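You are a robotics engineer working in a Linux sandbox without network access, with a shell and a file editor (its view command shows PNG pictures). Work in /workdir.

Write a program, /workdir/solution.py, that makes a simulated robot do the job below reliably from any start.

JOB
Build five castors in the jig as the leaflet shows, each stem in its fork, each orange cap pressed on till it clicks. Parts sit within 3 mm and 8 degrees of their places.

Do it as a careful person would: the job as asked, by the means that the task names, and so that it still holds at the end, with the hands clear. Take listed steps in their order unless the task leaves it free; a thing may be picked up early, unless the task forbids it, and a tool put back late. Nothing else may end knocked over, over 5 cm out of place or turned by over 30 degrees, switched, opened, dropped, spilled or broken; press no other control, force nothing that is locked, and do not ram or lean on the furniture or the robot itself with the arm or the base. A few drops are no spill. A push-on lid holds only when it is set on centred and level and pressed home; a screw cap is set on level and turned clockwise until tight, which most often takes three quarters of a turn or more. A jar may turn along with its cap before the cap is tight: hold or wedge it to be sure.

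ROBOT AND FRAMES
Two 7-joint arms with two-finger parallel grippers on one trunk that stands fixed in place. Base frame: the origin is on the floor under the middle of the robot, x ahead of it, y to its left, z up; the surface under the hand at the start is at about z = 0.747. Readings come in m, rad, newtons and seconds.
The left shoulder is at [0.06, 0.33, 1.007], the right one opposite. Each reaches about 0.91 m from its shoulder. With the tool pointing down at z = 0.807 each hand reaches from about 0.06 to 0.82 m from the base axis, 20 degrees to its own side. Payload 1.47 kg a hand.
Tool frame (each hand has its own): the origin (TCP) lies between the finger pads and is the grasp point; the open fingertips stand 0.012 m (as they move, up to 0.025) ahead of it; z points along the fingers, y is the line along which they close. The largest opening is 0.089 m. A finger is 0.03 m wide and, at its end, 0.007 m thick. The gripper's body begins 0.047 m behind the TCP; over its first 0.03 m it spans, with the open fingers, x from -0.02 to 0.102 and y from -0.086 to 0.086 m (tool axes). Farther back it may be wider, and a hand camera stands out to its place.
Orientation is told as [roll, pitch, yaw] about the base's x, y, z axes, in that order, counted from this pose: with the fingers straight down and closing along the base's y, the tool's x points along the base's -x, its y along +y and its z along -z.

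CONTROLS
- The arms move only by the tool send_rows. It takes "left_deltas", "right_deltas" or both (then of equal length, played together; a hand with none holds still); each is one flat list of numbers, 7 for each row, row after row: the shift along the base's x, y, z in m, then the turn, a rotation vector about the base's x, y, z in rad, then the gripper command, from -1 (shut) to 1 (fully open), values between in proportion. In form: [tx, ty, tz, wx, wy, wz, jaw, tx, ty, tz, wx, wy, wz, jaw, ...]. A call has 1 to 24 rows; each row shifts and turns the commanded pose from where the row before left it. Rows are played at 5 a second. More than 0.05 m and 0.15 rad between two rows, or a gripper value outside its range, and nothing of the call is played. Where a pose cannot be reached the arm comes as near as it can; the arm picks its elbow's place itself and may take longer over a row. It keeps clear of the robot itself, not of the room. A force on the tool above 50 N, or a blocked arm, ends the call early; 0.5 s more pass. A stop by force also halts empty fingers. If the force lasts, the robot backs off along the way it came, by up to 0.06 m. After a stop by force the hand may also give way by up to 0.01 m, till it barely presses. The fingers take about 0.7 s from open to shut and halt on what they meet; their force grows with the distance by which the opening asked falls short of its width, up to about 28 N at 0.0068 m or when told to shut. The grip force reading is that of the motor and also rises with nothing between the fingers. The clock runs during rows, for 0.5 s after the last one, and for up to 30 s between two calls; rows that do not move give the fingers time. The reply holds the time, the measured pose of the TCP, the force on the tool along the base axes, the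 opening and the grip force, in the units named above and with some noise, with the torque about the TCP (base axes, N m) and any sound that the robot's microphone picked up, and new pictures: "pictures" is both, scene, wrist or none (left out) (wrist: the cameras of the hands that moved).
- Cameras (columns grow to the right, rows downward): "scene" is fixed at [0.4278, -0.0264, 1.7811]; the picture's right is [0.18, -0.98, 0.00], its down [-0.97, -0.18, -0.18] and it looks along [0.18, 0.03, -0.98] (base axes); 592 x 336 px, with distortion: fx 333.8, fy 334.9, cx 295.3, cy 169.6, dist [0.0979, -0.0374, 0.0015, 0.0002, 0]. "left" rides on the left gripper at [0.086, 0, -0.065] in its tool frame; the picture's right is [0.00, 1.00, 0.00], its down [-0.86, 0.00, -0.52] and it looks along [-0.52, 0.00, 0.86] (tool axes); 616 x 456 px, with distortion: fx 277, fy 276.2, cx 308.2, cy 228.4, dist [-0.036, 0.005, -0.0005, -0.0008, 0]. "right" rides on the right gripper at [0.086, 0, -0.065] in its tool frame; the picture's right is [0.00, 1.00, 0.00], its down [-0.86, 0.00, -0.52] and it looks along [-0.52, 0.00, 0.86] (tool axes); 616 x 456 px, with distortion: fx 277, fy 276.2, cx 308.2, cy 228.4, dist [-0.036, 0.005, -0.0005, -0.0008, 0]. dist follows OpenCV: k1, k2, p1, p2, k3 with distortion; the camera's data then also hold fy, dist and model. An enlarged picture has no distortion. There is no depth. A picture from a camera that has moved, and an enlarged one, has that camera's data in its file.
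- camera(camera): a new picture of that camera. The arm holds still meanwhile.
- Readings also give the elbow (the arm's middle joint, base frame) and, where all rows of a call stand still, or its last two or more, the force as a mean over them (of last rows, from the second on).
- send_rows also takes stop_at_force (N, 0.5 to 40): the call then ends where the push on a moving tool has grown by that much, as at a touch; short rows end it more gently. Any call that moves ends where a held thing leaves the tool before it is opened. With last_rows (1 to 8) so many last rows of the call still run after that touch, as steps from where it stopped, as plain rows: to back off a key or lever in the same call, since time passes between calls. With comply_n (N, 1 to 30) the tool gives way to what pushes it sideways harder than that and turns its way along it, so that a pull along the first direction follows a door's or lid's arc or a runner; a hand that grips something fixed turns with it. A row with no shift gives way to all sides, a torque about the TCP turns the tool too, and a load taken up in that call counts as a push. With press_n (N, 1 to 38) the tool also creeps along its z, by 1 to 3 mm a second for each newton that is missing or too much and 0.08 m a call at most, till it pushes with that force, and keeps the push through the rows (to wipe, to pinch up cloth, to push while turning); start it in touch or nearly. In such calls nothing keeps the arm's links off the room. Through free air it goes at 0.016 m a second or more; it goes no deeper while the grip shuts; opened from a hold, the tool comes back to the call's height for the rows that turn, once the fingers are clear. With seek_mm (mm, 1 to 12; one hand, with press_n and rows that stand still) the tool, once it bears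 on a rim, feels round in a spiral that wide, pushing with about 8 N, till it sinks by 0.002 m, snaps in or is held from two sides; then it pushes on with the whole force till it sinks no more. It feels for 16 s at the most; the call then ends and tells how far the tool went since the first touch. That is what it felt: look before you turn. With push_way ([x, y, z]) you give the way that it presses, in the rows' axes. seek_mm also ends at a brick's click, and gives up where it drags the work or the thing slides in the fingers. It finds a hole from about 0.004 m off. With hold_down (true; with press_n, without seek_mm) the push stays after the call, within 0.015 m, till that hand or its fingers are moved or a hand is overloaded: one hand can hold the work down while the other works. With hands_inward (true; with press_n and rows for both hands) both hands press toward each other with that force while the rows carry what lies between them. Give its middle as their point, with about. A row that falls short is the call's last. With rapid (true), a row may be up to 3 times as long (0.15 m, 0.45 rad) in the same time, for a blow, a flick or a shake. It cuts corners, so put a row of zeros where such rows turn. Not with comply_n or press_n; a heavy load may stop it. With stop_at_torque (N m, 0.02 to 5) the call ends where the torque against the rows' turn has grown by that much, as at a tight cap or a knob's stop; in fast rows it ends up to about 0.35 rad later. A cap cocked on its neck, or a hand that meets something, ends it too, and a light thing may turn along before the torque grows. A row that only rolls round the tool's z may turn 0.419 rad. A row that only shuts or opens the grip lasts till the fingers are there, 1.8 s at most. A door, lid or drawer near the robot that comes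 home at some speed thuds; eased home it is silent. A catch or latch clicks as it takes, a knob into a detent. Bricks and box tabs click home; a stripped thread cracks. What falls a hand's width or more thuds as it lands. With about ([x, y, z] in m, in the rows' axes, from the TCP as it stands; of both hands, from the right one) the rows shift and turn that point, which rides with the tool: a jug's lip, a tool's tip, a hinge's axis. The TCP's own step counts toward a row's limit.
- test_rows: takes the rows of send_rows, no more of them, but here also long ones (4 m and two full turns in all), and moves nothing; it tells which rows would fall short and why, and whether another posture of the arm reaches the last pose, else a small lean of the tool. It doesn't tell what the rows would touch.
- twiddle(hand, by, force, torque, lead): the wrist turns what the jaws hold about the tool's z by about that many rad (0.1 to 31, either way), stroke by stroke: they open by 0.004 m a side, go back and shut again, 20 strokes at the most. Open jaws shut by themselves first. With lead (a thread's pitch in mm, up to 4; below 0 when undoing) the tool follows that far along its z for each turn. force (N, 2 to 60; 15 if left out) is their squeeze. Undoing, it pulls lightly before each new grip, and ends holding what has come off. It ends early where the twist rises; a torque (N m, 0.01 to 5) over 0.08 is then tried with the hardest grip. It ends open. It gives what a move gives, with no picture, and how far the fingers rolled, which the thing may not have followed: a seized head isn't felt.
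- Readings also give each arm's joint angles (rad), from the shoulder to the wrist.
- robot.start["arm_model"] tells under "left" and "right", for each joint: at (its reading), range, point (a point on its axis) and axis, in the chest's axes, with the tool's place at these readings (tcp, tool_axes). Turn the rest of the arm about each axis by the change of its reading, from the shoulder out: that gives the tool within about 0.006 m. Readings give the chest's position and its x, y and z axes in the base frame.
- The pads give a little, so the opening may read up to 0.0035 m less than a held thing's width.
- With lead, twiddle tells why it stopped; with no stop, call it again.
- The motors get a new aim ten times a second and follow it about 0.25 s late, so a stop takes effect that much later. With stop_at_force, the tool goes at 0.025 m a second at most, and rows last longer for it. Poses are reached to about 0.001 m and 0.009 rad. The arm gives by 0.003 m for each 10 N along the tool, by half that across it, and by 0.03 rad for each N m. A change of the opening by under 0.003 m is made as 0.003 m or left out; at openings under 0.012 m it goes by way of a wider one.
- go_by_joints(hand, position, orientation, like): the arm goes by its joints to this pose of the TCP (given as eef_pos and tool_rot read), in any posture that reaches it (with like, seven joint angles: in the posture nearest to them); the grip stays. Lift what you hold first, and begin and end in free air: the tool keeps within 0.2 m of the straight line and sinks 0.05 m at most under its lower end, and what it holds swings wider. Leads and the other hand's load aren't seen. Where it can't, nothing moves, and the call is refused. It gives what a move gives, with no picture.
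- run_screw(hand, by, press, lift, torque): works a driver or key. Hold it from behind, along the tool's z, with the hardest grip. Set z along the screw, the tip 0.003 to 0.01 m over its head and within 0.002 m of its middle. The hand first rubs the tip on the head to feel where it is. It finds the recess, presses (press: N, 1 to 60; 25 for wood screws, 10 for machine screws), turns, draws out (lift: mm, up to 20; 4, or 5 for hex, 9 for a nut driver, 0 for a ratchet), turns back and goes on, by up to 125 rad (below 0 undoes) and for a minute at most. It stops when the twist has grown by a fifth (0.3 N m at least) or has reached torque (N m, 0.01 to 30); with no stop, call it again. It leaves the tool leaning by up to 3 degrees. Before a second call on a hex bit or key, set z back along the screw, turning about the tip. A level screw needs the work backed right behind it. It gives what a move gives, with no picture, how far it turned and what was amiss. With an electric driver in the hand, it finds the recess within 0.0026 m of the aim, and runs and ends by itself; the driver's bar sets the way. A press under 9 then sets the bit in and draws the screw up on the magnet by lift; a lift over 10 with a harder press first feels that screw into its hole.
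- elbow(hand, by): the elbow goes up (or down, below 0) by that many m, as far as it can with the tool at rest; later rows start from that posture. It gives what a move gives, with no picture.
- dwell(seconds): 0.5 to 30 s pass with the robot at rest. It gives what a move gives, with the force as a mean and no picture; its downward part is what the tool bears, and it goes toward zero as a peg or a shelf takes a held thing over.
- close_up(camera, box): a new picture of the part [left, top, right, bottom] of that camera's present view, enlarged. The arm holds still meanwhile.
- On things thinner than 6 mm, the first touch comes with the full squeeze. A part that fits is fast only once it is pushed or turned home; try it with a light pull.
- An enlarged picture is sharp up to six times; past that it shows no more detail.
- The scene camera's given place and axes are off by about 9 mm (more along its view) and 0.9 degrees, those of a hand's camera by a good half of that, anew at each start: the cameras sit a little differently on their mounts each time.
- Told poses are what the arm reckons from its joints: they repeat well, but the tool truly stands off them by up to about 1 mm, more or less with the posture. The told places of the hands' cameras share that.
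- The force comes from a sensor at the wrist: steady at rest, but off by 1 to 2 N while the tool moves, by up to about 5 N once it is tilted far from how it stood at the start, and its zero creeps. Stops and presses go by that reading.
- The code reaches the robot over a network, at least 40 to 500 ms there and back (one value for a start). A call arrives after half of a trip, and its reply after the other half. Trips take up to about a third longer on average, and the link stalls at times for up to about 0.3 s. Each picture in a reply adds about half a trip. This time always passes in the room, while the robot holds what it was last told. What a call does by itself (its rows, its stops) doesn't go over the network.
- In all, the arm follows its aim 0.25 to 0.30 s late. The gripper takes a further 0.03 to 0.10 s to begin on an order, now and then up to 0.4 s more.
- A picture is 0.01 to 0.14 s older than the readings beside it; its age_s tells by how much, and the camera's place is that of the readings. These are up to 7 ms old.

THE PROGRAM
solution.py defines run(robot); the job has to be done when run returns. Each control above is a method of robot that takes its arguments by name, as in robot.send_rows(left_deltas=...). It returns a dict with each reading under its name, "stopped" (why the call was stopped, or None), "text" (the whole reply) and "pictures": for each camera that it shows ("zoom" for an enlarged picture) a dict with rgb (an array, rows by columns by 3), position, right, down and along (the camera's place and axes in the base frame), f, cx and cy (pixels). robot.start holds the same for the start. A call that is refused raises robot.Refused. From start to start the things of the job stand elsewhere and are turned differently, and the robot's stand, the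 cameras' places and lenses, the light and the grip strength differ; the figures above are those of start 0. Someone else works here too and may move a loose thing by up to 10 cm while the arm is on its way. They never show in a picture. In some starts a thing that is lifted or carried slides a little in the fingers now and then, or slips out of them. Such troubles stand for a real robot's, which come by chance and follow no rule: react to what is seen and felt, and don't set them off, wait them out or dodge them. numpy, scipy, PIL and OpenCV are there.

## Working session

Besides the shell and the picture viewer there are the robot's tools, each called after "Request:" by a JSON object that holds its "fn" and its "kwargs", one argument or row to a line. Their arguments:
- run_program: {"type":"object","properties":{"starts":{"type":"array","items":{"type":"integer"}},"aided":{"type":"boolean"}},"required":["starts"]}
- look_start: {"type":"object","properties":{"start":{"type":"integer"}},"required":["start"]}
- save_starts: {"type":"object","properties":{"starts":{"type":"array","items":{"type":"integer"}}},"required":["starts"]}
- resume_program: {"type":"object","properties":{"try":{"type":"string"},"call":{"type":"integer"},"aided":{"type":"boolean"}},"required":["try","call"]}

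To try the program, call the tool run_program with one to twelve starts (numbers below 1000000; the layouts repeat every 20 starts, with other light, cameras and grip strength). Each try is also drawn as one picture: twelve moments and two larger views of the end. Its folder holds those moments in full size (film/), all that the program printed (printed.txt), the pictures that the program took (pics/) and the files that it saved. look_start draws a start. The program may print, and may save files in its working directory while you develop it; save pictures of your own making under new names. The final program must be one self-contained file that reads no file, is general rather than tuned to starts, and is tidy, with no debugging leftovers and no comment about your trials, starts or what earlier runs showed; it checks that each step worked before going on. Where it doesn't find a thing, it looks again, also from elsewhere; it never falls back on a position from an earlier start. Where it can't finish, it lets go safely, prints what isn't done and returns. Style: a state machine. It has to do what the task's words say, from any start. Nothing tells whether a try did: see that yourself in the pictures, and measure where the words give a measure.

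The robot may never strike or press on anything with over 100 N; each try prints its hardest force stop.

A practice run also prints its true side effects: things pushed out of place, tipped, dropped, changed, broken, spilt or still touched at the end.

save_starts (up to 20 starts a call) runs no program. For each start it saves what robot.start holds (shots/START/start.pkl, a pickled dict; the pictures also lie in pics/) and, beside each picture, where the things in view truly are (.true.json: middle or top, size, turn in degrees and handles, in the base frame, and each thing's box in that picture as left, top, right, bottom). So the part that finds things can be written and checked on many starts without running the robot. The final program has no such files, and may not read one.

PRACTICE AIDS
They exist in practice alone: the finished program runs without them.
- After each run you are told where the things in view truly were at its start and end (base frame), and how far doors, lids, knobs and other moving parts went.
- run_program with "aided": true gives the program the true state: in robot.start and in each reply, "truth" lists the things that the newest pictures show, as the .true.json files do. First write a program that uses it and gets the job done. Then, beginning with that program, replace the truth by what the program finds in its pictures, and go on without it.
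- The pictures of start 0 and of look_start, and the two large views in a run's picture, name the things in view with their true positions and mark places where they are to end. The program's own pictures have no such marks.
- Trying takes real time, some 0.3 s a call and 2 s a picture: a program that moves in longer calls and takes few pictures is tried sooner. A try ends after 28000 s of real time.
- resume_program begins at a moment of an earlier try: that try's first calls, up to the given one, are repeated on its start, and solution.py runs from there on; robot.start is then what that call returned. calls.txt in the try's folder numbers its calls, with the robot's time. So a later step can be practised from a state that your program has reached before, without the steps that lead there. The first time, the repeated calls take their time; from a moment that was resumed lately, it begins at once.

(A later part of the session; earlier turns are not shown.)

```bash
cd /workdir; cat dev/p3_find.py dev/p4_arm.py dev/p5_plan.py
```

```text
# ---------------------------------------------------------------------------
# Finding the jig and the parts
# ---------------------------------------------------------------------------

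SURE = 0.68


def find_jig(view, near, span, heights):
    """The pose at which the five blue rings match the picture best, if they do."""
    step, half = 0.003, 42
    low = near - span - half * step
    grid = np.stack(np.meshgrid(*[np.arange(-half, half + 1) * step] * 2, indexing='ij'), -1)
    best, found = 0.3, None
    for z in heights:
        blue, shown = view.plan(BLUE, low, near + span + half * step, z, step)
        blue = np.clip(blue - ndimage.grey_opening(blue, 7), 0, 0.25) * shown
        blue = cv2.GaussianBlur(blue.astype(np.float32), (0, 0), 1)
        for yaw in np.radians(np.arange(0, 360, 4)):
            centres = Pose.level([0, 0, 0], yaw)(RINGS)[:, :2]
            radius = np.linalg.norm(grid[:, :, None] - centres, axis=-1).min(-1)
            template = np.exp(-0.5 * ((radius - 0.028) / 0.004) ** 2).astype(np.float32)
            match = cv2.matchTemplate(blue, template, cv2.TM_CCOEFF_NORMED)
            cell = np.unravel_index(np.argmax(match), match.shape)
            if match[cell] > best:
                best, found = match[cell], Pose.level([*(low[:2] + (np.array(cell) + half) * step), z], yaw)
    return found


def calibrate(views, jig):
    """The camera's true place on its mount and the jig's pose, from several views of the rings,
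    with the share of the rings' edges that they explain."""
    pattern = [Outline(RING_SHAPE[0].points + ring, BLUE, 1) for ring in RINGS]
    seen = []
    for view in views:
        rough = scan(view, pattern, jig, on_plane(0.016) + [shift(UP, 0.012)], (17, 17, 7))[0]
        seen.append([fit([view], RING_SHAPE, rough @ Pose.level(ring), in_space(0.003)).pose for ring in RINGS])

    def unpack(x):
        for view in views:
            view.remount(x[:6])
        pose = jig.moved(np.r_[x[6:9], UP * x[9]])
        return pose, [pose @ Pose.level(ring) for ring in RINGS]

    def misfit(x):
        rings = unpack(x)[1]
        return np.concatenate([e.misfit(rings[k]) + e.weight * e.sign * x[10] for k, e in edges] + [20 * x[:10]])

    x = np.zeros(11)
    for width, scale in ((2, 5.0), (3, 0.6), (2, 0.4), (2, 0.4)):
        edges = [(k, Edges(view, RING_SHAPE, ring, spacing=5).snap(ring, width))
                 for view, rings in zip(views, seen) for k, ring in enumerate(rings)]
        x = least_squares(misfit, x, loss='cauchy', f_scale=scale, x_scale=[MM] * 10 + [0.1]).x
        pose, rings = unpack(x)
        seen = [rings] * len(views)
    return x[:6], pose, np.concatenate([e.found & (np.abs(e.offset) < 1.2) for _, e in edges]).mean()


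def blobs(view, channel, sign, radius, near, span, z):
    """Where the picture shows something of that radius that stands out in the channel."""
    step = 0.002
    image, shown = view.plan(channel, near - span, near + span, z, step)
    image = sign * (np.log(image) / 2.5 if channel == GREY else image)

    def blurred(size):
        return (ndimage.gaussian_filter(image * shown, size * radius / step)
                / (ndimage.gaussian_filter(shown * 1.0, size * radius / step) + 1e-6))

    relief = (blurred(0.55) - blurred(1.4)) * shown
    peaks = (relief == ndimage.maximum_filter(relief, int(radius / step) * 2 + 1)) & (relief > 0.06)
    return [np.r_[near[:2] - span + cell * step, z] for cell in np.argwhere(peaks)]


@dataclass(eq=False)
class Part:
    kind: Kind
    pose: Pose
    support: float = 1.0

    @property
    def points(self):
        return self.pose(np.vstack([outline.points for outline in self.kind.shape]))


def has_axle(view, pose):
    """Tells whether a wheel's axle stands out against its dark disc."""
    heights = np.arange(0.012, 0.047, 0.002)
    across = np.cross(UP, pose.p - view.camera.p)
    across /= np.linalg.norm(across) + 1e-9
    line = pose(np.outer(heights, UP))
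    seen = view.shows(line)
    grey = view.values(GREY, view.project(line[:, None] + np.outer([-6.5, -2.5, 0, 2.5, 6.5], across) * MM))
    step = np.abs(np.log(grey[:, [1, 3]] / grey[:, [0, 4]])).sum(1)
    return float(np.median(step[seen])) if seen.any() else 0.0


def refit(view, kind, pose, span, screens=()):
    """Finds a part anew that lies within span of the pose."""
    count = 2 * math.ceil(span / 0.0015) + 1
    twist = [spin(UP, 0.15)] if kind is BODY else []
    pose = scan(view, kind.shape, pose, on_plane(span) + twist, (count, count) + (5,) * len(twist), screens)[0]
    result = fit([view], kind.shape, pose, on_plane(0.003) + twist, screens)
    return Part(kind, result.pose, result.support)


def identify(view, spot, level):
    """The wheel or body that explains a dark spot best."""
    wheel = refit(view, PLAIN_WHEEL, Pose.level([*spot[:2], level + PLAIN_WHEEL.rest]), 0.016)
    if has_axle(view, wheel.pose) > 0.33:
        wheel = refit(view, AXLE_WHEEL, wheel.pose, 0.0015)
    if wheel.support > 0.75:
        return wheel
    trials = [Pose.level([*spot[:2], level + BODY.rest], yaw) @ Pose.level([-0.012, 0, 0])
              for yaw in np.radians(np.arange(0, 360, 15))]
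    matches = sorted((scan(view, BODY_SHAPE, trial, on_plane(0.027), (19, 19), reach=3) for trial in trials),
                     key=lambda match: -match[1])
    return max(wheel, *(refit(view, BODY, pose, 0.004) for pose, _ in matches[:2]), key=lambda part: part.support)


def in_view(view, part):
    return view.shows(part.points).mean() > 0.85


def find_parts(view, near, span, level):
    """The parts that the picture shows standing on the level, within span of a point."""
    found = [identify(view, spot, level) for spot in blobs(view, GREY, -1, 0.021, near, span, level + 0.018)]
    for spot in blobs(view, ORANGE, 1, 0.011, near, span, level + 0.008):
        found.append(refit(view, CAP, Pose.level([*spot[:2], level + CAP.rest]), 0.005))
    return [part for part in found if part.support > SURE and in_view(view, part)]


def track(view, kind, held, search=False):
    """A held part's pose in the tool's frame, as an enlarged picture shows it."""
    x, y, z = view.tool.R.T
    pose = view.tool @ held
    swing = spin(y, 1) + shift(np.cross(y, pose.p - pose(kind.contact)), 1)
    twist = spin(pose.R[:, 2], 1)
    if search:
        ways = [shift(x, 0.006), shift(z, 0.01), 0.25 * swing] + [0.2 * twist] * (kind is BODY)
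        pose = scan(view, kind.shape, pose, ways, (7, 13, 7, 5)[:len(ways)], reach=5)[0]
    ways = [shift(x, 0.0005), shift(y, 0.0003), shift(z, 0.001), 0.005 * swing]
    ways += [0.02 * twist, spin(x, 0.005)] * (kind is BODY)
    result = fit([view], kind.shape, pose, ways, widths=(8, 5, 3, 3))
    return Fit(view.tool.inverse() @ result.pose, result.support, result.count)


# ---------------------------------------------------------------------------
# The arms
# ---------------------------------------------------------------------------

FULL_OPENING = 0.0888
STILL = np.zeros(6)


def angles_of(tool):
    return Rotation.from_matrix(tool.R @ TOOL_DOWN).as_euler('xyz')


def axes_of(angles):
    return Rotation.from_euler('xyz', angles).as_matrix() @ TOOL_DOWN


class Arm:
    """One arm with its gripper and its camera."""

    def __init__(self, robot, hand):
        self.robot, self.hand = robot, hand
        self.side = 1 if hand == 'left' else -1
        chest = Pose(np.array(robot.start['chest position']), np.array(robot.start['chest axes']).T)
        self.shoulder = chest(robot.start['arm_model'][hand]['point'][0])
        self.mount = np.zeros(6)
        self.jig = None
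        self.opening = FULL_OPENING
        self.clicked = False
        self.read(robot.start)

    def read(self, reply):
        self.tool = Pose(np.array(reply[self.hand + '_eef_pos']), axes_of(reply[self.hand + '_tool_rot']))
        self.gap = reply[self.hand + '_finger_gap']
        self.joints = reply[self.hand + '_joint angles']
        self.stopped = reply['stopped']
        self.clicked |= any(word in str(reply.get('heard')) for word in ('snap', 'click'))

    def bearing(self, point):
        return math.atan2(point[1] - self.shoulder[1], point[0] - self.shoulder[0])

    def roll(self, tool):
        """How far the wrist is turned from its stop, at which the camera faces the shoulder."""
        return (angles_of(tool)[2] - self.bearing(tool.p)) % (2 * math.pi)

    def reaches(self, tool):
        flange = tool.p - 0.2466 * tool.R[:, 2] - self.shoulder
        along = flange @ tool.R[:, 2]
        stretch = math.hypot(math.sqrt(flange @ flange - along ** 2) - 0.076, along)
        return 0.25 < stretch < 0.641 and 0.25 < self.roll(tool) < 2 * math.pi - 0.25

    def coordinates(self, tool, roll):
        """Place and angles of the tool, its yaw counted on so as to match the wrist's roll."""
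        angles = angles_of(tool)
        yaw = self.bearing(tool.p) + roll
        return np.r_[tool.p, angles[:2], yaw + wrap(angles[2] - yaw)]

    def send(self, rows, **options):
        jaw = 2 * self.opening / FULL_OPENING - 1
        for first in range(0, len(rows), 24):
            deltas = [float(value) for row in rows[first:first + 24] for value in (*row, jaw)]
            self.read(self.robot.send_rows(**{self.hand + '_deltas': deltas}, pictures='none', **options))
            if self.stopped:
                return False
        return True

    def move(self, *targets, step=0.04, settle=0, **options):
        """Goes through the poses in straight lines and tells whether it got to the last one."""
        path = [self.coordinates(self.tool, math.pi + self.side * self.joints[6])]
        for target in targets:
            goal = self.coordinates(target, self.roll(target))
            change = goal - path[-1]
            count = math.ceil(max(np.linalg.norm(change[:3]) / step, np.linalg.norm(change[3:]) / 0.13, 1))
            path.extend(np.linspace(path[-1], goal, count + 1)[1:])
        rows = [np.r_[b[:3] - a[:3], Rotation.from_matrix(axes_of(b[3:]) @ axes_of(a[3:]).T).as_rotvec()]
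                for a, b in zip(path, path[1:])]
        return self.send(rows + [STILL] * settle, **options) and self.is_at(targets[-1])

    def is_at(self, target):
        turned = Rotation.from_matrix(self.tool.R @ target.R.T).magnitude()
        return np.linalg.norm(self.tool.p - target.p) < 0.005 and turned < 0.05

    def take_posture(self, tool):
        """Goes to a pose in free air with the elbow up and the wrist clear of its stops."""
        like = [-self.side * self.bearing(tool.p), 0.2, 0, 1.9, 0, 1.2, self.side * (self.roll(tool) - math.pi)]
        try:
            self.read(self.robot.go_by_joints(hand=self.hand, position=tool.p.tolist(),
                                              orientation=angles_of(tool).tolist(), like=like))
        except self.robot.Refused:
            return False
        return self.is_at(tool)

    def set_fingers(self, opening):
        self.opening = opening
        return self.send([STILL])

    def look(self):
        return View(self.robot.camera(camera=self.hand)['pictures'][self.hand], self.tool, self.gap, self.mount)

    def look_between_fingers(self):
        picture = self.robot.close_up(camera=self.hand, box=[168, 180, 448, 387])['pictures']['zoom']
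        return View(picture, self.tool, self.gap, self.mount)

    def viewpoint(self, point, roll, lean, distance):
        """The pose in which the camera has the point in the open, above the fingers."""
        yaw = self.bearing(point) + roll
        axes, slant = tool_axes(yaw, lean), 0.38 + lean
        camera = point + distance * (math.cos(slant) * UP - math.sin(slant) * heading(yaw))
        return Pose(camera - axes @ [0.086, 0, -0.064], axes)

    def resting_pose(self):
        bearing = self.side * 0.35
        return Pose(self.shoulder + 0.48 * heading(bearing) - 0.03 * UP, tool_axes(bearing + 0.6, 0))


# ---------------------------------------------------------------------------
# Choosing grips
# ---------------------------------------------------------------------------

ALL_YAWS = np.radians(np.arange(0, 360, 8))
LEANS = (0, 0.08, 0.16, 0.22, 0.28, 0.34, 0.42, 0.5)


def clearance(tool, gap, obstacles):
    """The least distance between the gripper and the obstacles as it comes straight down."""
    near = obstacles[np.linalg.norm(obstacles[:, :2] - tool.p[:2], axis=1) < 0.15]
    points = tool.inverse()(np.vstack([near, near - 0.012 * UP, [tool.p - UP]]))[:, None]
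    low, high = gripper_boxes(gap).transpose(1, 0, 2)
    return np.linalg.norm(np.maximum(np.maximum(low - points, points - high), 0), axis=-1).min()


def effort(arm, tool, gap, obstacles):
    """How awkward a pose is for the arm; infinite if it is out of reach or too tight."""
    if not (arm.reaches(tool) and arm.reaches(tool.raised(0.08))):
        return math.inf
    room = clearance(tool, gap, obstacles)
    return math.inf if room < 0.0005 else 0.1 * abs(arm.roll(tool) - 0.5) + 100 * max(0.008 - room, 0)


def grasp(part, yaw, lean):
    """The tool's pose for taking a standing part."""
    kind, axes = part.kind, tool_axes(yaw, lean)
    depth = kind.depth - 0.013 * abs(lean)
    return Pose(part.pose(kind.contact) + axes[:, 2] * (depth - fingertip(kind.width)), axes)


def best_placing(arm, kind, held, goal, obstacles):
    """The easiest pose of the tool that brings a held part to its goal, with its effort."""
    tools = [goal @ Pose.level([0, 0, 0], yaw) @ held.inverse() for yaw in ([0] if kind.grip_yaws else ALL_YAWS)]
    return min(((effort(arm, tool, kind.opening, obstacles), tool) for tool in tools), key=lambda option: option[0])


def plan_grip(arm, part, goal, obstacles):
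    """The yaw and the lean of a grip that serves both to take a part and to set it in, if there is one."""
    kind = part.kind
    yaws = part.pose.yaw + np.array(kind.grip_yaws) if kind.grip_yaws else ALL_YAWS
    least, best = math.inf, None
    for lean in LEANS:
        if 2 * lean > least:
            break
        picks = sorted((effort(arm, grasp(part, yaw, lean), kind.opening, obstacles), yaw) for yaw in yaws)
        for cost, yaw in picks[:len(kind.grip_yaws) or 1]:
            if cost < least:
                held = grasp(part, yaw, lean).inverse() @ part.pose
                cost += 2 * lean + best_placing(arm, kind, held, goal, obstacles)[0]
                if cost < least:
                    least, best = cost, (yaw, lean)
    return best
```

```bash
cd /workdir; cat dev/p6_job.py dev/trace.py dev/harness.py dev/build.sh dev/util.py dev/show.py
```

```text
# ---------------------------------------------------------------------------
# The job
# ---------------------------------------------------------------------------

CALIBRATION_VIEWS = ((0.7, 0, 0.26), (0.7, 0.4, 0.21), (0.9, 0, 0.17), (2.1, 0.35, 0.22), (2.1, -0.3, 0.22),
                     (3.5, 0, 0.2))
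SEARCH_SPOTS = ((0.11, 0.22), (0.03, 0))
PROBES = ((0, 0), (1.5, 0), (-1.5, 0), (0, 1.5), (0, -1.5), (3, 0), (-3, 0))
SAFE_HEIGHT = 0.073
TOUCH = 6
MOST_SETBACKS = 25


class State(Enum):
    PREPARE = auto()
    CALIBRATE = auto()
    CHOOSE = auto()
    SEARCH = auto()
    APPROACH = auto()
    GRIP = auto()
    CARRY = auto()
    INSERT = auto()
    PRESS = auto()
    RELEASE = auto()
    LOOK_AROUND = auto()
    FINISH = auto()
    DONE = auto()


class Job:
    """The state machine: each state is a method that returns the next state."""

    def __init__(self, robot):
        self.robot = robot
        self.arms = [Arm(robot, 'right'), Arm(robot, 'left')]
        self.jig = None
        self.loose = []
        self.built = [0] * len(RINGS)
        self.searched = set()
        self.setbacks = 0
        self.part = self.seat = self.pick = self.place = self.held = self.reference = None

    def run(self):
        state = State.PREPARE
        while state is not State.DONE:
            state = getattr(self, state.name.lower())()

    # What is known

    @property
    def wanted(self):
        return LEAFLET[min(self.built)]

    def seated(self, seat, kind):
        return Part(kind, self.arm.jig @ Pose.level(RINGS[seat] + UP * kind.seated))

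    def stack(self, seat):
        return [self.seated(seat, kind) for kind in LEAFLET[:self.built[seat]]]

    def obstacles(self):
        parts = [part for part in self.loose if part is not self.part]
        parts += [part for seat in range(len(RINGS)) for part in self.stack(seat)]
        fittings = [self.arm.jig(outline.points + ring) for ring in RINGS for outline in FORK_SHAPE + RING_SHAPE[:1]]
        return np.vstack(fittings + [part.points for part in parts])

    def note_parts(self, view, near, span):
        level = self.arm.jig.p[2] - BOARD_BELOW_PLATE
        found = find_parts(view, near, span, level)
        for part in found:
            if np.linalg.norm(self.arm.jig(RINGS)[:, :2] - part.pose.p[:2], axis=1).min() > 0.03:
                self.loose = [old for old in self.loose if np.linalg.norm(old.pose.p[:2] - part.pose.p[:2]) > 0.02]
                self.loose.append(part)

    def forget_part(self):
        self.loose = [part for part in self.loose if part is not self.part]

    def setback(self, what, state):
        print(f'{self.part.kind.name}: {what}')
        self.setbacks += 1
        return state if self.setbacks <= MOST_SETBACKS else State.FINISH

    # Moving about

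    def above(self, tool):
        """The pose over this one in which the gripper, and what it holds, clears all parts."""
        lowest = tool([(x, 0, z) for x, z in ((-0.015, 0.025), (0.015, 0.025), (0.102, -0.047))])[:, 2].min()
        if self.held is not None:
            lowest = min(lowest, Part(self.part.kind, tool @ self.held).points[:, 2].min())
        return tool.raised(max(self.jig.p[2] + SAFE_HEIGHT - lowest, 0))

    def travel(self, target):
        return self.arm.move(self.above(self.arm.tool), self.above(target), settle=2)

    def use(self, arm):
        if arm is not self.arm:
            self.travel(self.arm.resting_pose())
            self.arm = arm
            arm.take_posture(arm.resting_pose())

    # The states

    def prepare(self):
        for arm in self.arms:
            if not arm.take_posture(arm.resting_pose()):
                arm.move(arm.resting_pose())
        scene = View(self.robot.camera(camera='scene')['pictures']['scene'])
        self.jig = find_jig(scene, np.array([0.55, 0, 0]), 0.3, [0.75])
        return State.CALIBRATE if self.jig else State.FINISH

    def calibrate(self):
        for arm in self.arms:
            self.use(arm)
            views = []
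            for roll, lean, distance in CALIBRATION_VIEWS:
                self.travel(arm.viewpoint(self.jig.p, roll, lean, distance))
                views.append(arm.look())
                if len(views) == 1:
                    self.jig = find_jig(views[0], self.jig.p, 0.06, self.jig.p[2] + np.arange(-0.03, 0.031, 0.01))
            arm.mount, arm.jig, share = calibrate(views, self.jig)
            self.jig = arm.jig
            self.survey(SEARCH_SPOTS[0])
        return State.CHOOSE

    def survey(self, spot):
        arm = self.arm
        point = self.jig.p + [spot[0], arm.side * spot[1], 0]
        arm.opening = FULL_OPENING
        self.travel(arm.viewpoint(point, 1.6, -0.2, 0.25))
        self.note_parts(arm.look(), point, 0.24)

    def choose(self):
        if min(self.built) == len(LEAFLET):
            return State.FINISH
        options = [(np.linalg.norm(part.pose.p - arm.shoulder), arm, part)
                   for arm in self.arms for part in self.loose if part.kind is self.wanted]
        for _, arm, self.part in sorted(options, key=lambda option: option[0]):
            seats = [seat for seat, layers in enumerate(self.built) if layers == min(self.built)]
            for self.seat in sorted(seats, key=lambda seat: arm.side * self.jig(RINGS[seat])[1]):
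                self.grip_angles = plan_grip(arm, self.part, self.seated(self.seat, self.wanted).pose, self.obstacles())
                if self.grip_angles:
                    self.use(arm)
                    return State.APPROACH
        return State.SEARCH

    def search(self):
        for spot in SEARCH_SPOTS:
            for arm in sorted(self.arms, key=lambda arm: arm is not self.arm):
                if (arm, spot) not in self.searched:
                    self.searched.add((arm, spot))
                    self.use(arm)
                    self.survey(spot)
                    return State.CHOOSE
        return State.FINISH

    def approach(self):
        arm, kind = self.arm, self.part.kind
        arm.opening = kind.opening
        if not self.travel(grasp(self.part, *self.grip_angles)):
            self.forget_part()
            return self.setback('the hand did not get there', State.CHOOSE)
        view = arm.look()
        expected = Pose.level([*self.part.pose.p[:2], arm.jig.p[2] - BOARD_BELOW_PLATE + kind.rest], self.part.pose.yaw)
        seen = refit(view, kind, expected, 0.006)
        self.sight = seen.support, has_axle(view, seen.pose)
        if seen.support < 0.6:
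            self.forget_part()
            return self.setback('it is not where it was', State.LOOK_AROUND)
        self.part.pose = seen.pose
        self.pick = grasp(self.part, *self.grip_angles)
        return State.GRIP

    def grip(self):
        arm, kind = self.arm, self.part.kind
        arm.move(self.above(self.pick), self.pick, step=0.005, stop_at_force=TOUCH)
        self.forget_part()
        if arm.tool.p[2] > self.pick.p[2] + 0.003:
            return self.setback('something is in the way', State.LOOK_AROUND)
        arm.set_fingers(0)
        if not self.holding:
            arm.set_fingers(kind.opening)
            return self.setback('it is not between the fingers', State.LOOK_AROUND)
        view = arm.look_between_fingers()
        twist = [spin(UP, 0.1)] if kind.grip_yaws else []
        pose = fit([view], kind.shape, self.part.pose, on_plane(0.002) + twist, widths=(10, 6, 4, 3)).pose
        self.held = arm.tool.inverse() @ pose
        self.reference = track(view, kind, self.held)
        goal = self.seated(self.seat, kind).pose
        self.place = best_placing(arm, kind, self.held, goal, self.obstacles())[1]
        return State.CARRY

    @property
    def holding(self):
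        return abs(self.arm.gap - self.part.kind.width) < 0.003

    def lost(self):
        self.held = None
        self.arm.set_fingers(self.part.kind.opening)
        self.part.pose = Pose.level(self.arm.tool.p)
        return self.setback('it slipped out of the fingers', State.LOOK_AROUND)

    def carry(self):
        arm, kind = self.arm, self.part.kind
        if arm.move(arm.tool.raised(0.02), step=0.01):
            self.travel(self.place)
        if not self.holding:
            return self.lost()
        view = arm.look_between_fingers()
        before = self.reference
        now = track(view, kind, before.pose)
        if now.support < 0.8 * before.support:
            now = max(now, track(view, kind, before.pose, search=True), key=lambda result: result.support)
        corners = [view.project(Part(kind, view.tool @ result.pose).points) for result in (before, now)]
        self.slide = np.linalg.norm(corners[0] - corners[1], axis=1).mean(), before.support, now.support, now.pose.p - before.pose.p
        if self.slide[0] > 3:
            self.held = now.pose @ before.pose.inverse() @ self.held
        view = arm.look()
        carried = arm.tool @ self.held
        screens = [(kind.shape, carried)] + [(part.kind.shape, part.pose) for part in self.stack(self.seat)]
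        ring = fit([view], RING_SHAPE, arm.jig @ Pose.level(RINGS[self.seat]), on_plane(0.0005), screens)
        self.ring = ring
        goal = Pose.level(ring.pose.p + UP * kind.seated, ring.pose.yaw if kind.grip_yaws else carried.yaw)
        self.place = goal @ self.held.inverse()
        return State.INSERT

    def insert(self):
        arm, kind = self.arm, self.part.kind
        entry = kind.travel + 0.004
        for probe in PROBES:
            aim = Pose(self.place.p + self.place.R[:, :2] @ probe * MM * [1, 1, 0], self.place.R)
            height = max(entry, arm.tool.p[2] - aim.p[2])
            if arm.move(aim.raised(height), aim.raised(entry), step=0.005, settle=1, stop_at_force=TOUCH):
                arm.clicked = False
                arm.move(aim.raised(entry), aim.raised(-0.004), step=0.0025, stop_at_force=TOUCH)
            if not self.holding:
                return self.lost()
            self.short = arm.tool.p[2] - aim.p[2]
            if self.short < (0.0045 if kind is CAP else 0.003):
                return State.PRESS if kind is CAP else State.RELEASE
            print(f'{kind.name}: stopped {self.short / MM:.1f} mm short')
            arm.move(arm.tool.raised(max(entry - self.short, 0.004)), step=0.005)
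        return State.FINISH

    def press(self):
        for force in (15, 28, 40):
            self.arm.move(self.arm.tool.raised(-0.034), step=0.0015, stop_at_force=force)
            if self.arm.clicked:
                break
        self.force = force
        return State.RELEASE

    def release(self):
        arm, kind = self.arm, self.part.kind
        arm.set_fingers(kind.opening)
        self.held = None
        self.travel(arm.tool)
        self.seen = refit(arm.look(), kind, self.seated(self.seat, kind).pose, 0.002)
        self.built[self.seat] += 1
        self.searched.clear()
        return State.CHOOSE

    def look_around(self):
        arm, point = self.arm, np.r_[self.part.pose.p[:2], self.jig.p[2]]
        arm.opening = FULL_OPENING
        self.searched.clear()
        for roll in (0.5, 1.6):
            self.travel(next(pose for lean in (-0.2, 0, 0.2, 0.4) for pose in [arm.viewpoint(point, roll, lean, 0.22)]
                             if arm.reaches(pose) or lean == 0.4))
            view = arm.look()
            self.note_parts(view, point, 0.2)
        for seat, layers in enumerate(self.built):
            if layers == LEAFLET.index(self.part.kind):
                part = self.seated(seat, self.part.kind)
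                if in_view(view, part) and refit(view, part.kind, part.pose, 0.0015).support > 0.58:
                    self.built[seat] += 1
        return State.CHOOSE

    def finish(self):
        if self.jig:
            self.travel(self.arm.resting_pose())
        for seat, layers in enumerate(self.built):
            if layers < len(LEAFLET):
                print(f'Not done: castor {seat + 1} lacks its', ', '.join(kind.name for kind in LEAFLET[layers:]))
        return State.DONE


def run(robot):
    Job(robot).run()

def _wrapstate(name):
    f = getattr(Job, name)
    def g(s):
        out = f(s); n = len(PROXY.log) - 1
        try:
            PROXY.log[-1][2].setdefault('notes', []).append((name, out.name, dict(kind=s.part and s.part.kind.name, seat=s.seat, hand=s.arm.hand, built=list(s.built),
                pose=s.part and (s.part.pose.p, s.part.pose.R), held=s.held and (s.held.p, s.held.R), mount=s.arm.mount, jig=s.arm.jig and (s.arm.jig.p, s.arm.jig.R))))
            _say(s, name, out, n)
        except Exception as e: print('trace', name, repr(e))
        return out
    setattr(Job, name, g)
_line = []
def _say(s, name, out, n):
    if name == 'calibrate':
        print('jig', *[(a.hand[0], np.round(a.jig.p * 1e3, 1).tolist()) for a in s.arms], ''.join(sorted(p.kind.name[0] for p in s.loose)))
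    if name == 'search': print('search #%d' % n, ''.join(sorted(p.kind.name[0] for p in s.loose)))
    if name == 'approach': _line[:] = ['#%d %s%d l%.2f s%.2f ax%.2f' % (n, s.part.kind.name[0], s.seat, s.grip_angles[1], *s.sight)]
    if name == 'carry' and out is State.INSERT:
        _line.append('sl%.1f %.2f/%.2f %s' % (*s.slide[:3], np.round(s.slide[3] * 1e3, 1)))
    if name == 'insert' and hasattr(s, 'short'): _line.append('sh%.1f' % (s.short * 1e3))
    if name == 'press': _line.append('F%d %s' % (s.force, s.arm.clicked))
    if name == 'look_around': print('   around #%d' % n, s.built, [(t['name'][:7], t['centre'], t['tilt']) for t in PROXY.log[-1][2].get('truth', []) if t['tilt'] > 3])
    if name == 'release': print(*_line, 'v%.2f' % s.seen.support)
for _s in State:
    if hasattr(Job, _s.name.lower()): _wrapstate(_s.name.lower())


# ---- development harness (not part of the solution) ----
import pickle as _pickle, time as _time
np.set_printoptions(precision=4, suppress=True, linewidth=200)
class _Proxy:
    def __init__(s, robot):
        s._r, s.start, s.Refused, s.log = robot, robot.start, robot.Refused, []
        s.log.append(('start', {}, robot.start))
    def __getattr__(s, name):
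        def call(**kw):
            try:
                r = getattr(s._r, name)(**kw)
            except s.Refused as e:
                s.log.append((name, kw, {'refused': str(e)})); print('   REFUSED', name, str(e)[:200]); raise
            keep = dict(r); keep['pictures'] = {c: {k: (cv2.imencode('.png', np.asarray(v))[1] if k == 'rgb' else v) for k, v in p.items()} for c, p in (r.get('pictures') or {}).items()}
            s.log.append((name, kw, keep))
            ex = [l for l in r['text'].split('\n') if not l.startswith(('left_', 'right_', 'chest', 't:')) and 'allow' not in l and 'as much as was asked' not in l and 'stops so far' not in l]
            ex = [l for l in ex if l != 'heard: snap']
            if ex and name not in ('camera', 'close_up'): print('   #%d t%s %s' % (len(s.log) - 1, r.get('t'), ' | '.join(ex)[:170]))
            return r
        return call
_run = run
def run(robot):
    global PROXY
    PROXY = _Proxy(robot)
    import contextlib, traceback
    with open('out.txt', 'w', buffering=1) as f, contextlib.redirect_stdout(f):
        try:
            _run(PROXY)
        except Exception:
            print(traceback.format_exc()); raise
        finally:
            _pickle.dump(PROXY.log, open('log.pkl', 'wb'))
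cd /workdir
if [ "$1" = final ]; then cat dev/p[0-9]_*.py > solution.py; else cat dev/p[0-9]_*.py dev/trace.py dev/harness.py > solution.py; fi
python3 -c "exec(open('solution.py').read())"
import sys, pickle, glob, time
sys.path.insert(0,'/workdir/dev')
from mont import mont
for _f in sorted(glob.glob('/workdir/dev/p[0-9]_*.py')): exec(compile(open(_f).read(), _f, 'exec'))
np.set_printoptions(precision=4, suppress=True, linewidth=200)
def load(run):
    out = []
    for h, r in pickle.load(open(f'/workdir/runs/{run}/log.pkl', 'rb')):
        for c, p in (r.get('pictures') or {}).items():
            if r['t'] > 0: out.append((h, c, p, r))
    return out
def mkview(d, mount):
    h,c,p,r=d
    v=View(p, Pose(np.array(r[h+'_eef_pos']), Rotation.from_euler('xyz', r[h+'_tool_rot']).as_matrix()@TOOL_DOWN), r[h+'_finger_gap'], mount); v.rgb=np.asarray(p['rgb']); v.r=r
    return v
def overlay(v, items, half=90, k=2, at=None, screens=()):
    c=v.project(items[0][1].p if at is None else at)
    M=np.array([[k,0,k*(half-c[0])],[0,k,k*(half-c[1])]],float)
    im=cv2.warpAffine((255*(v.rgb/255.)**0.7).astype(np.uint8),M,(int(2*half*k),int(2*half*k)),flags=cv2.INTER_CUBIC)
    for shape,pose in items:
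        e=Edges(v,shape,pose,screens).snap(pose,2)
        for u,g in zip(v.project(pose(e.points)),e.found&(abs(e.offset)<1.2)):
            q=M@np.r_[u,1]; cv2.circle(im,(int(round(q[0])),int(round(q[1]))),1,(0,255,0) if g else (255,0,0),-1)
    return im
def load2(run):
    """list of dicts: n, hand, pic, tool, gap, truth, t"""
    out=[]; last=None; truth=None
    for n,(name,kw,r) in enumerate(pickle.load(open(f'/workdir/runs/{run}/log.pkl','rb'))):
        if 'left_eef_pos' in r: last=r
        truth=r.get('truth') or truth
        if n==0: continue
        for c,p in (r.get('pictures') or {}).items():
            h=kw.get('camera',c)
            if h=='scene': continue
            out.append(dict(n=n,hand=h,zoom=c=='zoom',pic=p,r=last,truth=truth))
    return out
def mk(d,mount=np.zeros(6)):
    p=dict(d['pic']); p['rgb']=cv2.imdecode(p['rgb'],1); r=d['r']; h=d['hand']
    v=View(p,Pose(np.array(r[h+'_eef_pos']),axes_of(r[h+'_tool_rot'])),r[h+'_finger_gap'],mount); v.rgb=p['rgb']; return v
def events(run):
    """yield (state, next, note, d) with d the newest picture"""
    L=pickle.load(open(f'/workdir/runs/{run}/log.pkl','rb')); D={d['n']:d for d in load2(run)}; cur=None; out=[]; last=None; truth=None
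    for n,(name,kw,r) in enumerate(L):
        cur=D.get(n,cur); truth=r.get('truth') or truth
        if 'left_eef_pos' in r: last=r
        for s,nx,note in r.get('notes',[]): out.append(dict(state=s,next=nx,n=n,d=cur,r=last,truth=truth,**note))
    return out
TN={'axle wheel':'axle wheel','body':'castor body','plain wheel':'plain wheel','cap':'axle cap'}
KN={k.name:k for k in LEAFLET}
def truepose(truth,kind,near):
    ts=[t for t in truth if t['name']==TN[kind]]
    if not ts: return None,None
    def P(t):
        Q=Pose.level(t['centre'],np.radians(t['yaw']+90))
        Q.p=Q({'axle wheel':[0,0,-0.0205],'body':[-0.0205,-0.0015,0]}.get(kind,[0,0,0])); return Q
    t=min(ts,key=lambda t:np.linalg.norm(P(t).p-near))
    return (P(t),t) if np.linalg.norm(P(t).p-near)<0.03 else (None,None)
import pickle,sys,numpy as np
L=pickle.load(open(f'/workdir/runs/{sys.argv[1]}/log.pkl','rb')); h=sys.argv[2]
for n in range(int(sys.argv[3]),min(int(sys.argv[4]),len(L))):
    name,kw,r=L[n]
    if h+'_eef_pos' in r and name!='camera': print(n,name[:4],r['t'],r[h+'_eef_pos'],r[h+'_tool_rot'],r[h+'_finger_gap'],r[h+'_force'],r[h+'_torque'],len(kw.get(h+'_deltas',[]))//7,kw.get('press_n',''),r.get('heard',''),(r['stopped'] or '')[10:16],[x[0] for x in r.get('notes',[])] or '')
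    else: print(n,name,[(t['centre'],t['yaw'],t['tilt']) for t in r.get('truth',[]) if len(sys.argv)>5 and sys.argv[5] in t['name']],[x[0] for x in r.get('notes',[])] or '')
```

```bash
cd /workdir; cat runs/009_start2[89]/out.txt runs/009_start3*/out.txt | cut -c1-200; ls runs/009_start24 runs/009_start24/film
```

```text
jig ('r', [546.6, -19.6, 752.6]) ('l', [547.2, -19.6, 752.1]) aaaaabbbbbcccccppppp
#35 a0 l0.00 s0.94 ax1.24 sl1.7 0.94/0.92 [-0.2  0.3  0.1] sh0.2 v0.92
#49 a3 l0.00 s0.95 ax0.90 sl2.0 0.90/0.91 [ 0.5 -0.2  0.1] sh0.4 v0.88
#63 a1 l0.00 s0.93 ax0.84 sl1.0 0.90/0.87 [-0.   0.2 -0. ] sh0.2 v0.90
   #85 t172.7 stopped in row 8 (left hand): the held thing left the tool; the commanded pose is now the measured one
axle wheel: it slipped out of the fingers
   around #90 [1, 1, 0, 1, 1] []
#92 a2 l0.22 s0.83 ax0.76 sl0.6 0.92/0.93 [-0.1  0.1 -0. ] sh-0.1 v0.93
#108 b2 l0.00 s0.92 ax0.19 sl1.7 0.78/0.87 [-0.1 -0.1 -0.3] sh-0.1 v0.75
#122 b4 l0.00 s0.91 ax0.16 sl2.0 0.85/0.74 [0.3 0.1 0.1] sh0.0 v0.74
#136 b1 l0.00 s0.89 ax0.16 sl2.2 0.87/0.85 [ 0.6  0.1 -0.2] sh-0.1 v0.66
   #155 t320.6 stopped in row 5 (right hand): the held thing left the tool; the commanded pose is now the measured one
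body: it slipped out of the fingers
   around #160 [1, 2, 2, 1, 2] [('castor ', [0.689, -0.228, 0.764], 165)]
#162 b3 l0.28 s0.85 ax0.23 sl3.7 0.87/0.68 [0.4 0.3 0. ] sh0.2 v0.54
search #176 cccccppppp
search #180 cccccppppp
search #182 cccccppppp
search #186 cccccppppp
search #186 cccccppppp
Not done: castor 1 lacks its body, plain wheel, cap
Not done: castor 2 lacks its plain wheel, cap
Not done: castor 3 lacks its plain wheel, cap
Not done: castor 4 lacks its plain wheel, cap
Not done: castor 5 lacks its plain wheel, cap
jig ('r', [547.4, -20.0, 752.4]) ('l', [547.7, -20.3, 752.1]) aaaaabbbbbcccccppppp
#35 a0 l0.00 s0.92 ax0.99 sl1.0 0.82/0.92 [-0.   0.2 -0.1] sh-0.2 v0.88
#49 a3 l0.00 s0.89 ax1.00 sl2.9 0.76/0.94 [0.5 0.5 0.1] sh-0.1 v0.86
#63 a1 l0.00 s0.85 ax0.78 sl0.5 0.76/0.84 [ 0.2  0.1 -0.3] sh0.0 v0.85
#77 a4 l0.00 s0.84 ax0.83 sl1.7 0.85/0.92 [-0.1  0.3  0. ] sh-0.3 v0.85
#91 a2 l0.28 s0.88 ax0.90 sl2.0 0.85/0.96 [-0.3  0.3 -0.2] sh2.4 v0.89
#107 b2 l0.00 s0.92 ax0.16 sl1.8 0.77/0.81 [ 0.1 -0.2  0.3] sh-0.2 v0.80
#121 b4 l0.00 s0.93 ax0.17 sl1.5 0.83/0.79 [-0.4  0.1  0.3] sh0.4 v0.75
#135 b1 l0.00 s0.91 ax0.13 sl3.6 0.83/0.84 [ 0.7  0.1 -0. ] sh0.2 v0.71
#149 b3 l0.00 s0.92 ax0.16 sl1.5 0.83/0.69 [ 0.1  0.1 -0.4] sh0.0 v0.74
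body: stopped 38.1 mm short
#163 b0 l0.28 s0.86 ax0.51 sl4.4 0.83/0.80 [0.5 0.3 0.2] sh-0.6 v0.65
#182 p0 l0.00 s0.94 ax0.15 sl0.4 0.96/0.99 [0.  0.  0.1] sh0.0 v0.90
#196 p3 l0.00 s0.93 ax0.18 sl2.5 0.96/1.00 [-0.3  0.4 -0.3] sh0.0 v0.93
plain wheel: stopped 21.9 mm short
#210 p1 l0.00 s0.91 ax0.16 sl2.1 0.95/0.99 [-0.1 -0.  -0.5] sh0.2 v0.88
#227 p4 l0.00 s0.87 ax0.22 sl0.8 0.94/1.00 [ 0.   0.2 -0.1] sh0.0 v0.95
plain wheel: stopped 21.0 mm short
#241 p2 l0.22 s0.80 ax0.10 sl1.7 0.97/0.78 [ 0.4 -0.1 -0.6] sh0.2 v0.91
#260 c2 l0.00 s0.87 ax0.10 sl2.1 0.93/0.87 [ 0.4  0.2 -0.8] sh1.5 F28 True v0.73
#276 c4 l0.00 s0.89 ax0.08 sl0.5 0.85/0.91 [ 0.4  0.1 -0.4] sh1.6 F28 True v0.82
cap: stopped 4.9 mm short
#292 c1 l0.00 s0.87 ax0.07 sl2.1 0.92/0.91 [ 0.7 -0.1 -1.1] sh1.1 F40 False v0.67
#312 c3 l0.00 s0.92 ax0.06 sl0.9 0.90/0.90 [ 0.3 -0.1 -0.2] sh1.6 F28 True v0.71
#328 c0 l0.22 s0.90 ax0.09 sl3.5 0.84/0.85 [-0.2  0.6  0.4] sh1.1 F40 False v0.78
jig ('r', [547.5, -20.0, 753.1]) ('l', [546.6, -19.9, 752.4]) aaaaabbbbbcccccppppp
#35 a0 l0.00 s0.87 ax1.23 sl0.2 0.84/0.90 [-0.1  0.   0.1] sh0.2 v0.76
#49 a3 l0.00 s0.88 ax0.99 sl1.9 0.85/0.91 [0.2 0.3 0.2] sh-0.1 v0.80
#63 a1 l0.00 s0.88 ax0.80 sl1.0 0.77/0.89 [-0.5  0.1  0.4] sh0.2 v0.83
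#77 a4 l0.00 s0.85 ax0.92 sl2.0 0.86/0.89 [0.5 0.1 0.1] sh0.4 v0.80
#91 a2 l0.28 s0.78 ax0.85 sl2.3 0.92/0.79 [-1.  -0.1  1.6] sh0.4 v0.82
#107 b2 l0.00 s0.83 ax0.16 sl1.7 0.77/0.87 [-0.4  0.2  0.3] sh0.1 v0.68
#121 b4 l0.00 s0.85 ax0.14 sl3.6 0.77/0.75 [0.5 0.  0.4] sh-0.6 v0.69
#135 b1 l0.00 s0.87 ax0.15 sl0.7 0.76/0.85 [-0.1  0.   0.2] sh-0.1 v0.66
#149 b3 l0.00 s0.90 ax0.20 sl1.6 0.76/0.62 [ 0.2  0.  -0.6] sh-0.2 v0.68
#163 b0 l0.28 s0.84 ax0.24 sl1.0 0.86/0.84 [-0.1 -0.1 -0. ] sh-0.3 v0.60
plain wheel: stopped 21.7 mm short
#179 p0 l0.00 s0.96 ax0.14 sl1.9 0.98/0.99 [-0.2  0.3  0.4] sh-0.0 v0.89
plain wheel: stopped 21.1 mm short
#196 p3 l0.00 s0.92 ax0.09 sl0.6 0.95/1.00 [ 0.1  0.  -0.2] sh-0.2 v0.93
plain wheel: stopped 20.7 mm short
plain wheel: stopped 20.6 mm short
plain wheel: stopped 21.2 mm short
#213 p1 l0.00 s0.93 ax0.14 sl0.9 0.95/0.99 [-0.1 -0.  -0.2] sh-0.2 v0.85
plain wheel: stopped 22.3 mm short
#236 p4 l0.00 s0.88 ax0.22 sl3.1 0.95/0.99 [-0.3  0.3 -0.4] sh0.6 v0.93
plain wheel: stopped 22.7 mm short
#253 p2 l0.22 s0.76 ax0.11 sl1.4 0.97/0.99 [-0.2 -0.1 -0.2] sh0.1 v0.94
cap: stopped 5.6 mm short
#272 c2 l0.00 s0.92 ax0.09 sl2.0 0.86/0.87 [-0.  -0.4  0.2] sh1.5 F28 True v0.79
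#291 c4 l0.00 s0.86 ax0.09 sl1.7 0.82/0.78 [-0.1  0.1 -0.4] sh1.7 F40 False v0.84
cap: stopped 5.3 mm short
#308 c1 l0.00 s0.94 ax0.10 sl2.8 0.82/0.85 [ 1.3 -0.4 -1.9] sh4.4 F40 False v0.78
#328 c3 l0.00 s0.86 ax0.10 sl1.8 0.80/0.85 [ 1.9 -0.3 -2.2] sh4.4 F15 True v0.88
cap: stopped 5.6 mm short
cap: stopped 4.7 mm short
cap: stopped 6.8 mm short
cap: stopped 5.1 mm short
cap: stopped 6.0 mm short
cap: stopped 6.8 mm short
cap: stopped 6.6 mm short
Not done: castor 1 lacks its cap
jig ('r', [548.2, -19.2, 753.4]) ('l', [547.2, -19.7, 753.0]) aaaaabbbbbcccccppppp
#35 a0 l0.00 s0.89 ax1.13 sl3.5 0.85/0.92 [0.5 0.5 0.3] sh-0.4 v0.88
#49 a3 l0.00 s0.93 ax0.98 sl2.7 0.88/0.92 [0.3 0.5 0.1] sh0.3 v0.85
#63 a1 l0.00 s0.90 ax0.75 sl0.6 0.84/0.86 [ 0.1  0.1 -0.2] sh0.3 v0.86
#77 a4 l0.08 s0.84 ax1.03 sl2.3 0.90/0.93 [0.4 0.1 0.3] sh-0.2 v0.84
axle wheel: it is not where it was
   #94 t176.7 left hand out of reach, approached as far as the arm can: row 7 (row 7: the arm is stretched; short by 0.006 m and 0.122 rad)
   around #95 [1, 1, 0, 1, 1] []
#97 a2 l0.16 s0.85 ax0.67 sl0.7 0.87/0.93 [ 0.2  0.1 -0.4] sh0.0 v0.86
#113 b2 l0.00 s0.63 ax0.23 sl1.6 0.69/0.78 [ 0.4 -0.2 -0.4] sh0.0 v0.78
#127 b4 l0.00 s0.90 ax0.17 sl1.7 0.80/0.77 [ 0.1 -0.1  0.3] sh0.2 v0.76
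#141 b1 l0.00 s0.87 ax0.17 sl1.4 0.84/0.85 [-0.  -0.1 -0.2] sh-0.4 v0.70
body: stopped 38.5 mm short
body: stopped 38.8 mm short
body: stopped 38.8 mm short
body: stopped 38.5 mm short
body: stopped 38.9 mm short
body: stopped 45.3 mm short
body: stopped 38.6 mm short
Not done: castor 1 lacks its body, plain wheel, cap
Not done: castor 2 lacks its plain wheel, cap
Not done: castor 3 lacks its plain wheel, cap
Not done: castor 4 lacks its body, plain wheel, cap
Not done: castor 5 lacks its plain wheel, cap
runs/009_start24:
calls.txt
film
film.png
log.pkl
out.txt
pics
printed.txt
solution.py

runs/009_start24/film:
00_0s.png
01_26s.png
02_63s.png
03_96s.png
04_122s.png
05_161s.png
06_220s.png
07_275s.png
08_343s.png
09_424s.png
10_560s.png
11_663s.png
```

```bash
cd /workdir; cat dev/t4.py; python3 dev/show.py 009_start24 right 290 330 cap | cut -c1-220; cat runs/009_start24/printed.txt | head
```

```text
from util import *
ims=[]
for run in sys.argv[1:]:
    for e in events(run):
        if (e['state'],e['next']) in (('grip','CARRY'),('carry','INSERT')):
            v=mk(e['d'],e['mount']); k=KN[e['kind']]
            if e['state']=='grip': H=Pose(*e['held']); line='%d %s'%(e['n'],e['kind'][0])
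            P=v.tool@H; T,t=truepose(e['truth'],e['kind'],P.p)
            if T: line+=' | %s tilt%d gap%.1f'%(np.round((T.p-P.p)@v.tool.R*1e3,1),t['tilt'],v.gap*1e3)
            if e['state']=='carry': print(line)
290 camera [([0.497, -0.294, 0.753], -98.0, 0)] ['approach']
291 send 593.9 [0.4979, -0.294, 0.7743] [-0.002, 0.005, 0.557] 0.0356 [0.9, 0.2, 0.0] [-0.04, 0.1, 0.01] 17    
292 send 595.0 [0.4979, -0.2939, 0.7742] [-0.002, 0.005, 0.558] 0.022 [0.6, 0.3, 0.1] [-0.06, 0.07, 0.02] 1    
293 close_up [([0.497, -0.294, 0.753], -98.0, 0)] ['grip']
294 send 597.0 [0.4973, -0.2939, 0.7941] [-0.002, 0.006, 0.557] 0.022 [0.9, 0.4, -0.2] [-0.07, 0.11, 0.01] 3    
295 send 600.3 [0.5044, 0.0649, 0.8522] [0.0, 0.0, 1.265] 0.022 [0.6, 0.2, 0.1] [-0.04, 0.08, 0.01] 13    
296 close_up [([0.505, 0.064, 0.831], -58.0, 0)] 
297 camera [([0.505, 0.064, 0.831], -58.0, 0)] ['carry']
298 send 602.8 [0.5051, 0.0667, 0.8391] [-0.005, 0.007, 1.265] 0.022 [0.6, 0.2, 0.2] [-0.04, 0.08, 0.02] 5    
299 send 605.0 [0.5057, 0.0662, 0.8296] [0.002, 0.011, 1.265] 0.022 [0.2, 0.6, 1.9] [-0.05, 0.05, 0.02] 8    row 8 ['insert']
300 send 607.5 [0.5055, 0.0664, 0.8288] [-0.002, 0.009, 1.266] 0.022 [0.2, -0.3, 1.4] [-0.06, 0.09, 0.01] 23  snap  row 9 ['press']
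301 send 608.7 [0.5056, 0.0665, 0.8287] [-0.002, 0.009, 1.266] 0.036 [0.6, 0.4, 0.2] [-0.06, 0.07, 0.01] 1    
302 send 610.2 [0.505, 0.0659, 0.8509] [-0.002, 0.009, 1.266] 0.036 [0.5, 0.4, 0.1] [-0.06, 0.06, 0.0] 4    
303 camera [([0.505, 0.065, 0.808], -58.0, 0)] ['release', 'choose']
304 send 615.0 [0.6063, -0.2893, 0.8513] [0.002, 0.0, 0.56] 0.036 [0.8, 0.6, -0.1] [-0.1, 0.1, 0.0] 13    
305 camera [([0.505, 0.065, 0.808], -58.0, 0)] ['approach']
306 send 619.5 [0.6061, -0.289, 0.7743] [0.002, 0.0, 0.56] 0.036 [0.5, 0.3, 0.1] [-0.03, 0.04, 0.0] 17    
307 send 620.7 [0.6058, -0.2888, 0.7738] [0.002, 0.0, 0.56] 0.022 [0.7, 0.4, 0.2] [-0.07, 0.09, 0.01] 1    
308 close_up [([0.505, 0.065, 0.808], -58.0, 0)] ['grip']
309 send 622.6 [0.6064, -0.2882, 0.7938] [0.002, 0.0, 0.56] 0.022 [0.7, 0.3, -0.3] [-0.05, 0.07, 0.01] 3    
310 send 625.8 [0.6097, 0.0226, 0.8519] [0.0, -0.005, 1.124] 0.022 [0.2, 0.5, 0.1] [-0.09, 0.02, 0.01] 12    
311 close_up [([0.505, 0.065, 0.808], -58.0, 0)] 
312 camera [([0.505, 0.065, 0.808], -58.0, 0)] ['carry']
313 send 628.3 [0.6102, 0.0235, 0.8384] [0.005, 0.002, 1.124] 0.022 [0.7, 0.5, -0.1] [-0.09, 0.09, 0.02] 5    
314 send 630.4 [0.6105, 0.0253, 0.8348] [0.005, 0.002, 1.124] 0.0216 [0.8, 0.5, 0.6] [-0.08, 0.09, 0.03] 8    row 7 
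315 send 631.3 [0.6099, 0.0245, 0.8387] [0.005, 0.002, 1.124] 0.0216 [0.6, 0.3, -0.3] [-0.06, 0.08, 0.01] 1    
316 send 632.6 [0.6095, 0.0221, 0.8389] [0.0, -0.004, 1.124] 0.0216 [0.7, 0.4, -0.1] [-0.07, 0.1, 0.01] 3    
317 send 634.9 [0.6095, 0.0229, 0.8326] [0.0, -0.004, 1.124] 0.0216 [0.8, 0.2, 0.0] [-0.07, 0.07, 0.02] 8    row 8 
318 send 636.0 [0.6098, 0.0236, 0.8395] [-0.002, 0.007, 1.124] 0.0216 [0.9, 0.5, 0.3] [-0.08, 0.11, 0.03] 2    
319 send 637.4 [0.6105, 0.0243, 0.8389] [0.005, 0.002, 1.124] 0.0216 [0.5, 0.3, 0.0] [-0.06, 0.06, 0.01] 3    
320 send 639.4 [0.6112, 0.0258, 0.8347] [-0.002, -0.005, 1.124] 0.0216 [0.5, 0.4, 0.3] [-0.09, 0.08, 0.02] 8    row 7 
321 send 640.4 [0.6107, 0.0257, 0.8389] [-0.002, -0.005, 1.124] 0.0216 [0.4, 0.5, -0.2] [-0.09, 0.06, 0.01] 1    
322 send 641.8 [0.6092, 0.0244, 0.8387] [0.005, 0.002, 1.124] 0.0216 [0.6, 0.4, -0.2] [-0.08, 0.08, 0.02] 3    
323 send 644.0 [0.6095, 0.0242, 0.8336] [-0.002, -0.004, 1.124] 0.0216 [0.5, 0.0, 0.1] [-0.06, 0.05, 0.02] 8    row 8 
324 send 645.1 [0.6084, 0.0251, 0.8387] [-0.002, -0.005, 1.124] 0.0216 [0.5, 0.2, -0.3] [-0.04, 0.07, 0.01] 2    
325 send 646.4 [0.6112, 0.0229, 0.8388] [0.005, 0.002, 1.124] 0.0216 [0.5, 0.3, -0.1] [-0.05, 0.05, 0.02] 3    
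326 send 648.5 [0.6123, 0.0236, 0.8343] [0.005, 0.002, 1.124] 0.0216 [0.3, 0.1, 0.4] [-0.06, 0.07, 0.01] 8    row 7 
327 send 649.5 [0.6122, 0.0232, 0.839] [0.005, 0.002, 1.124] 0.0216 [0.6, 0.3, -0.2] [-0.05, 0.07, 0.02] 1    
328 send 650.9 [0.6091, 0.0212, 0.8388] [-0.002, -0.005, 1.124] 0.0216 [0.6, 0.5, -0.1] [-0.08, 0.08, 0.01] 3    
329 send 653.2 [0.6089, 0.0218, 0.8326] [0.002, -0.003, 1.125] 0.0216 [0.6, 0.3, -0.1] [-0.06, 0.07, 0.01] 8    row 8 
```

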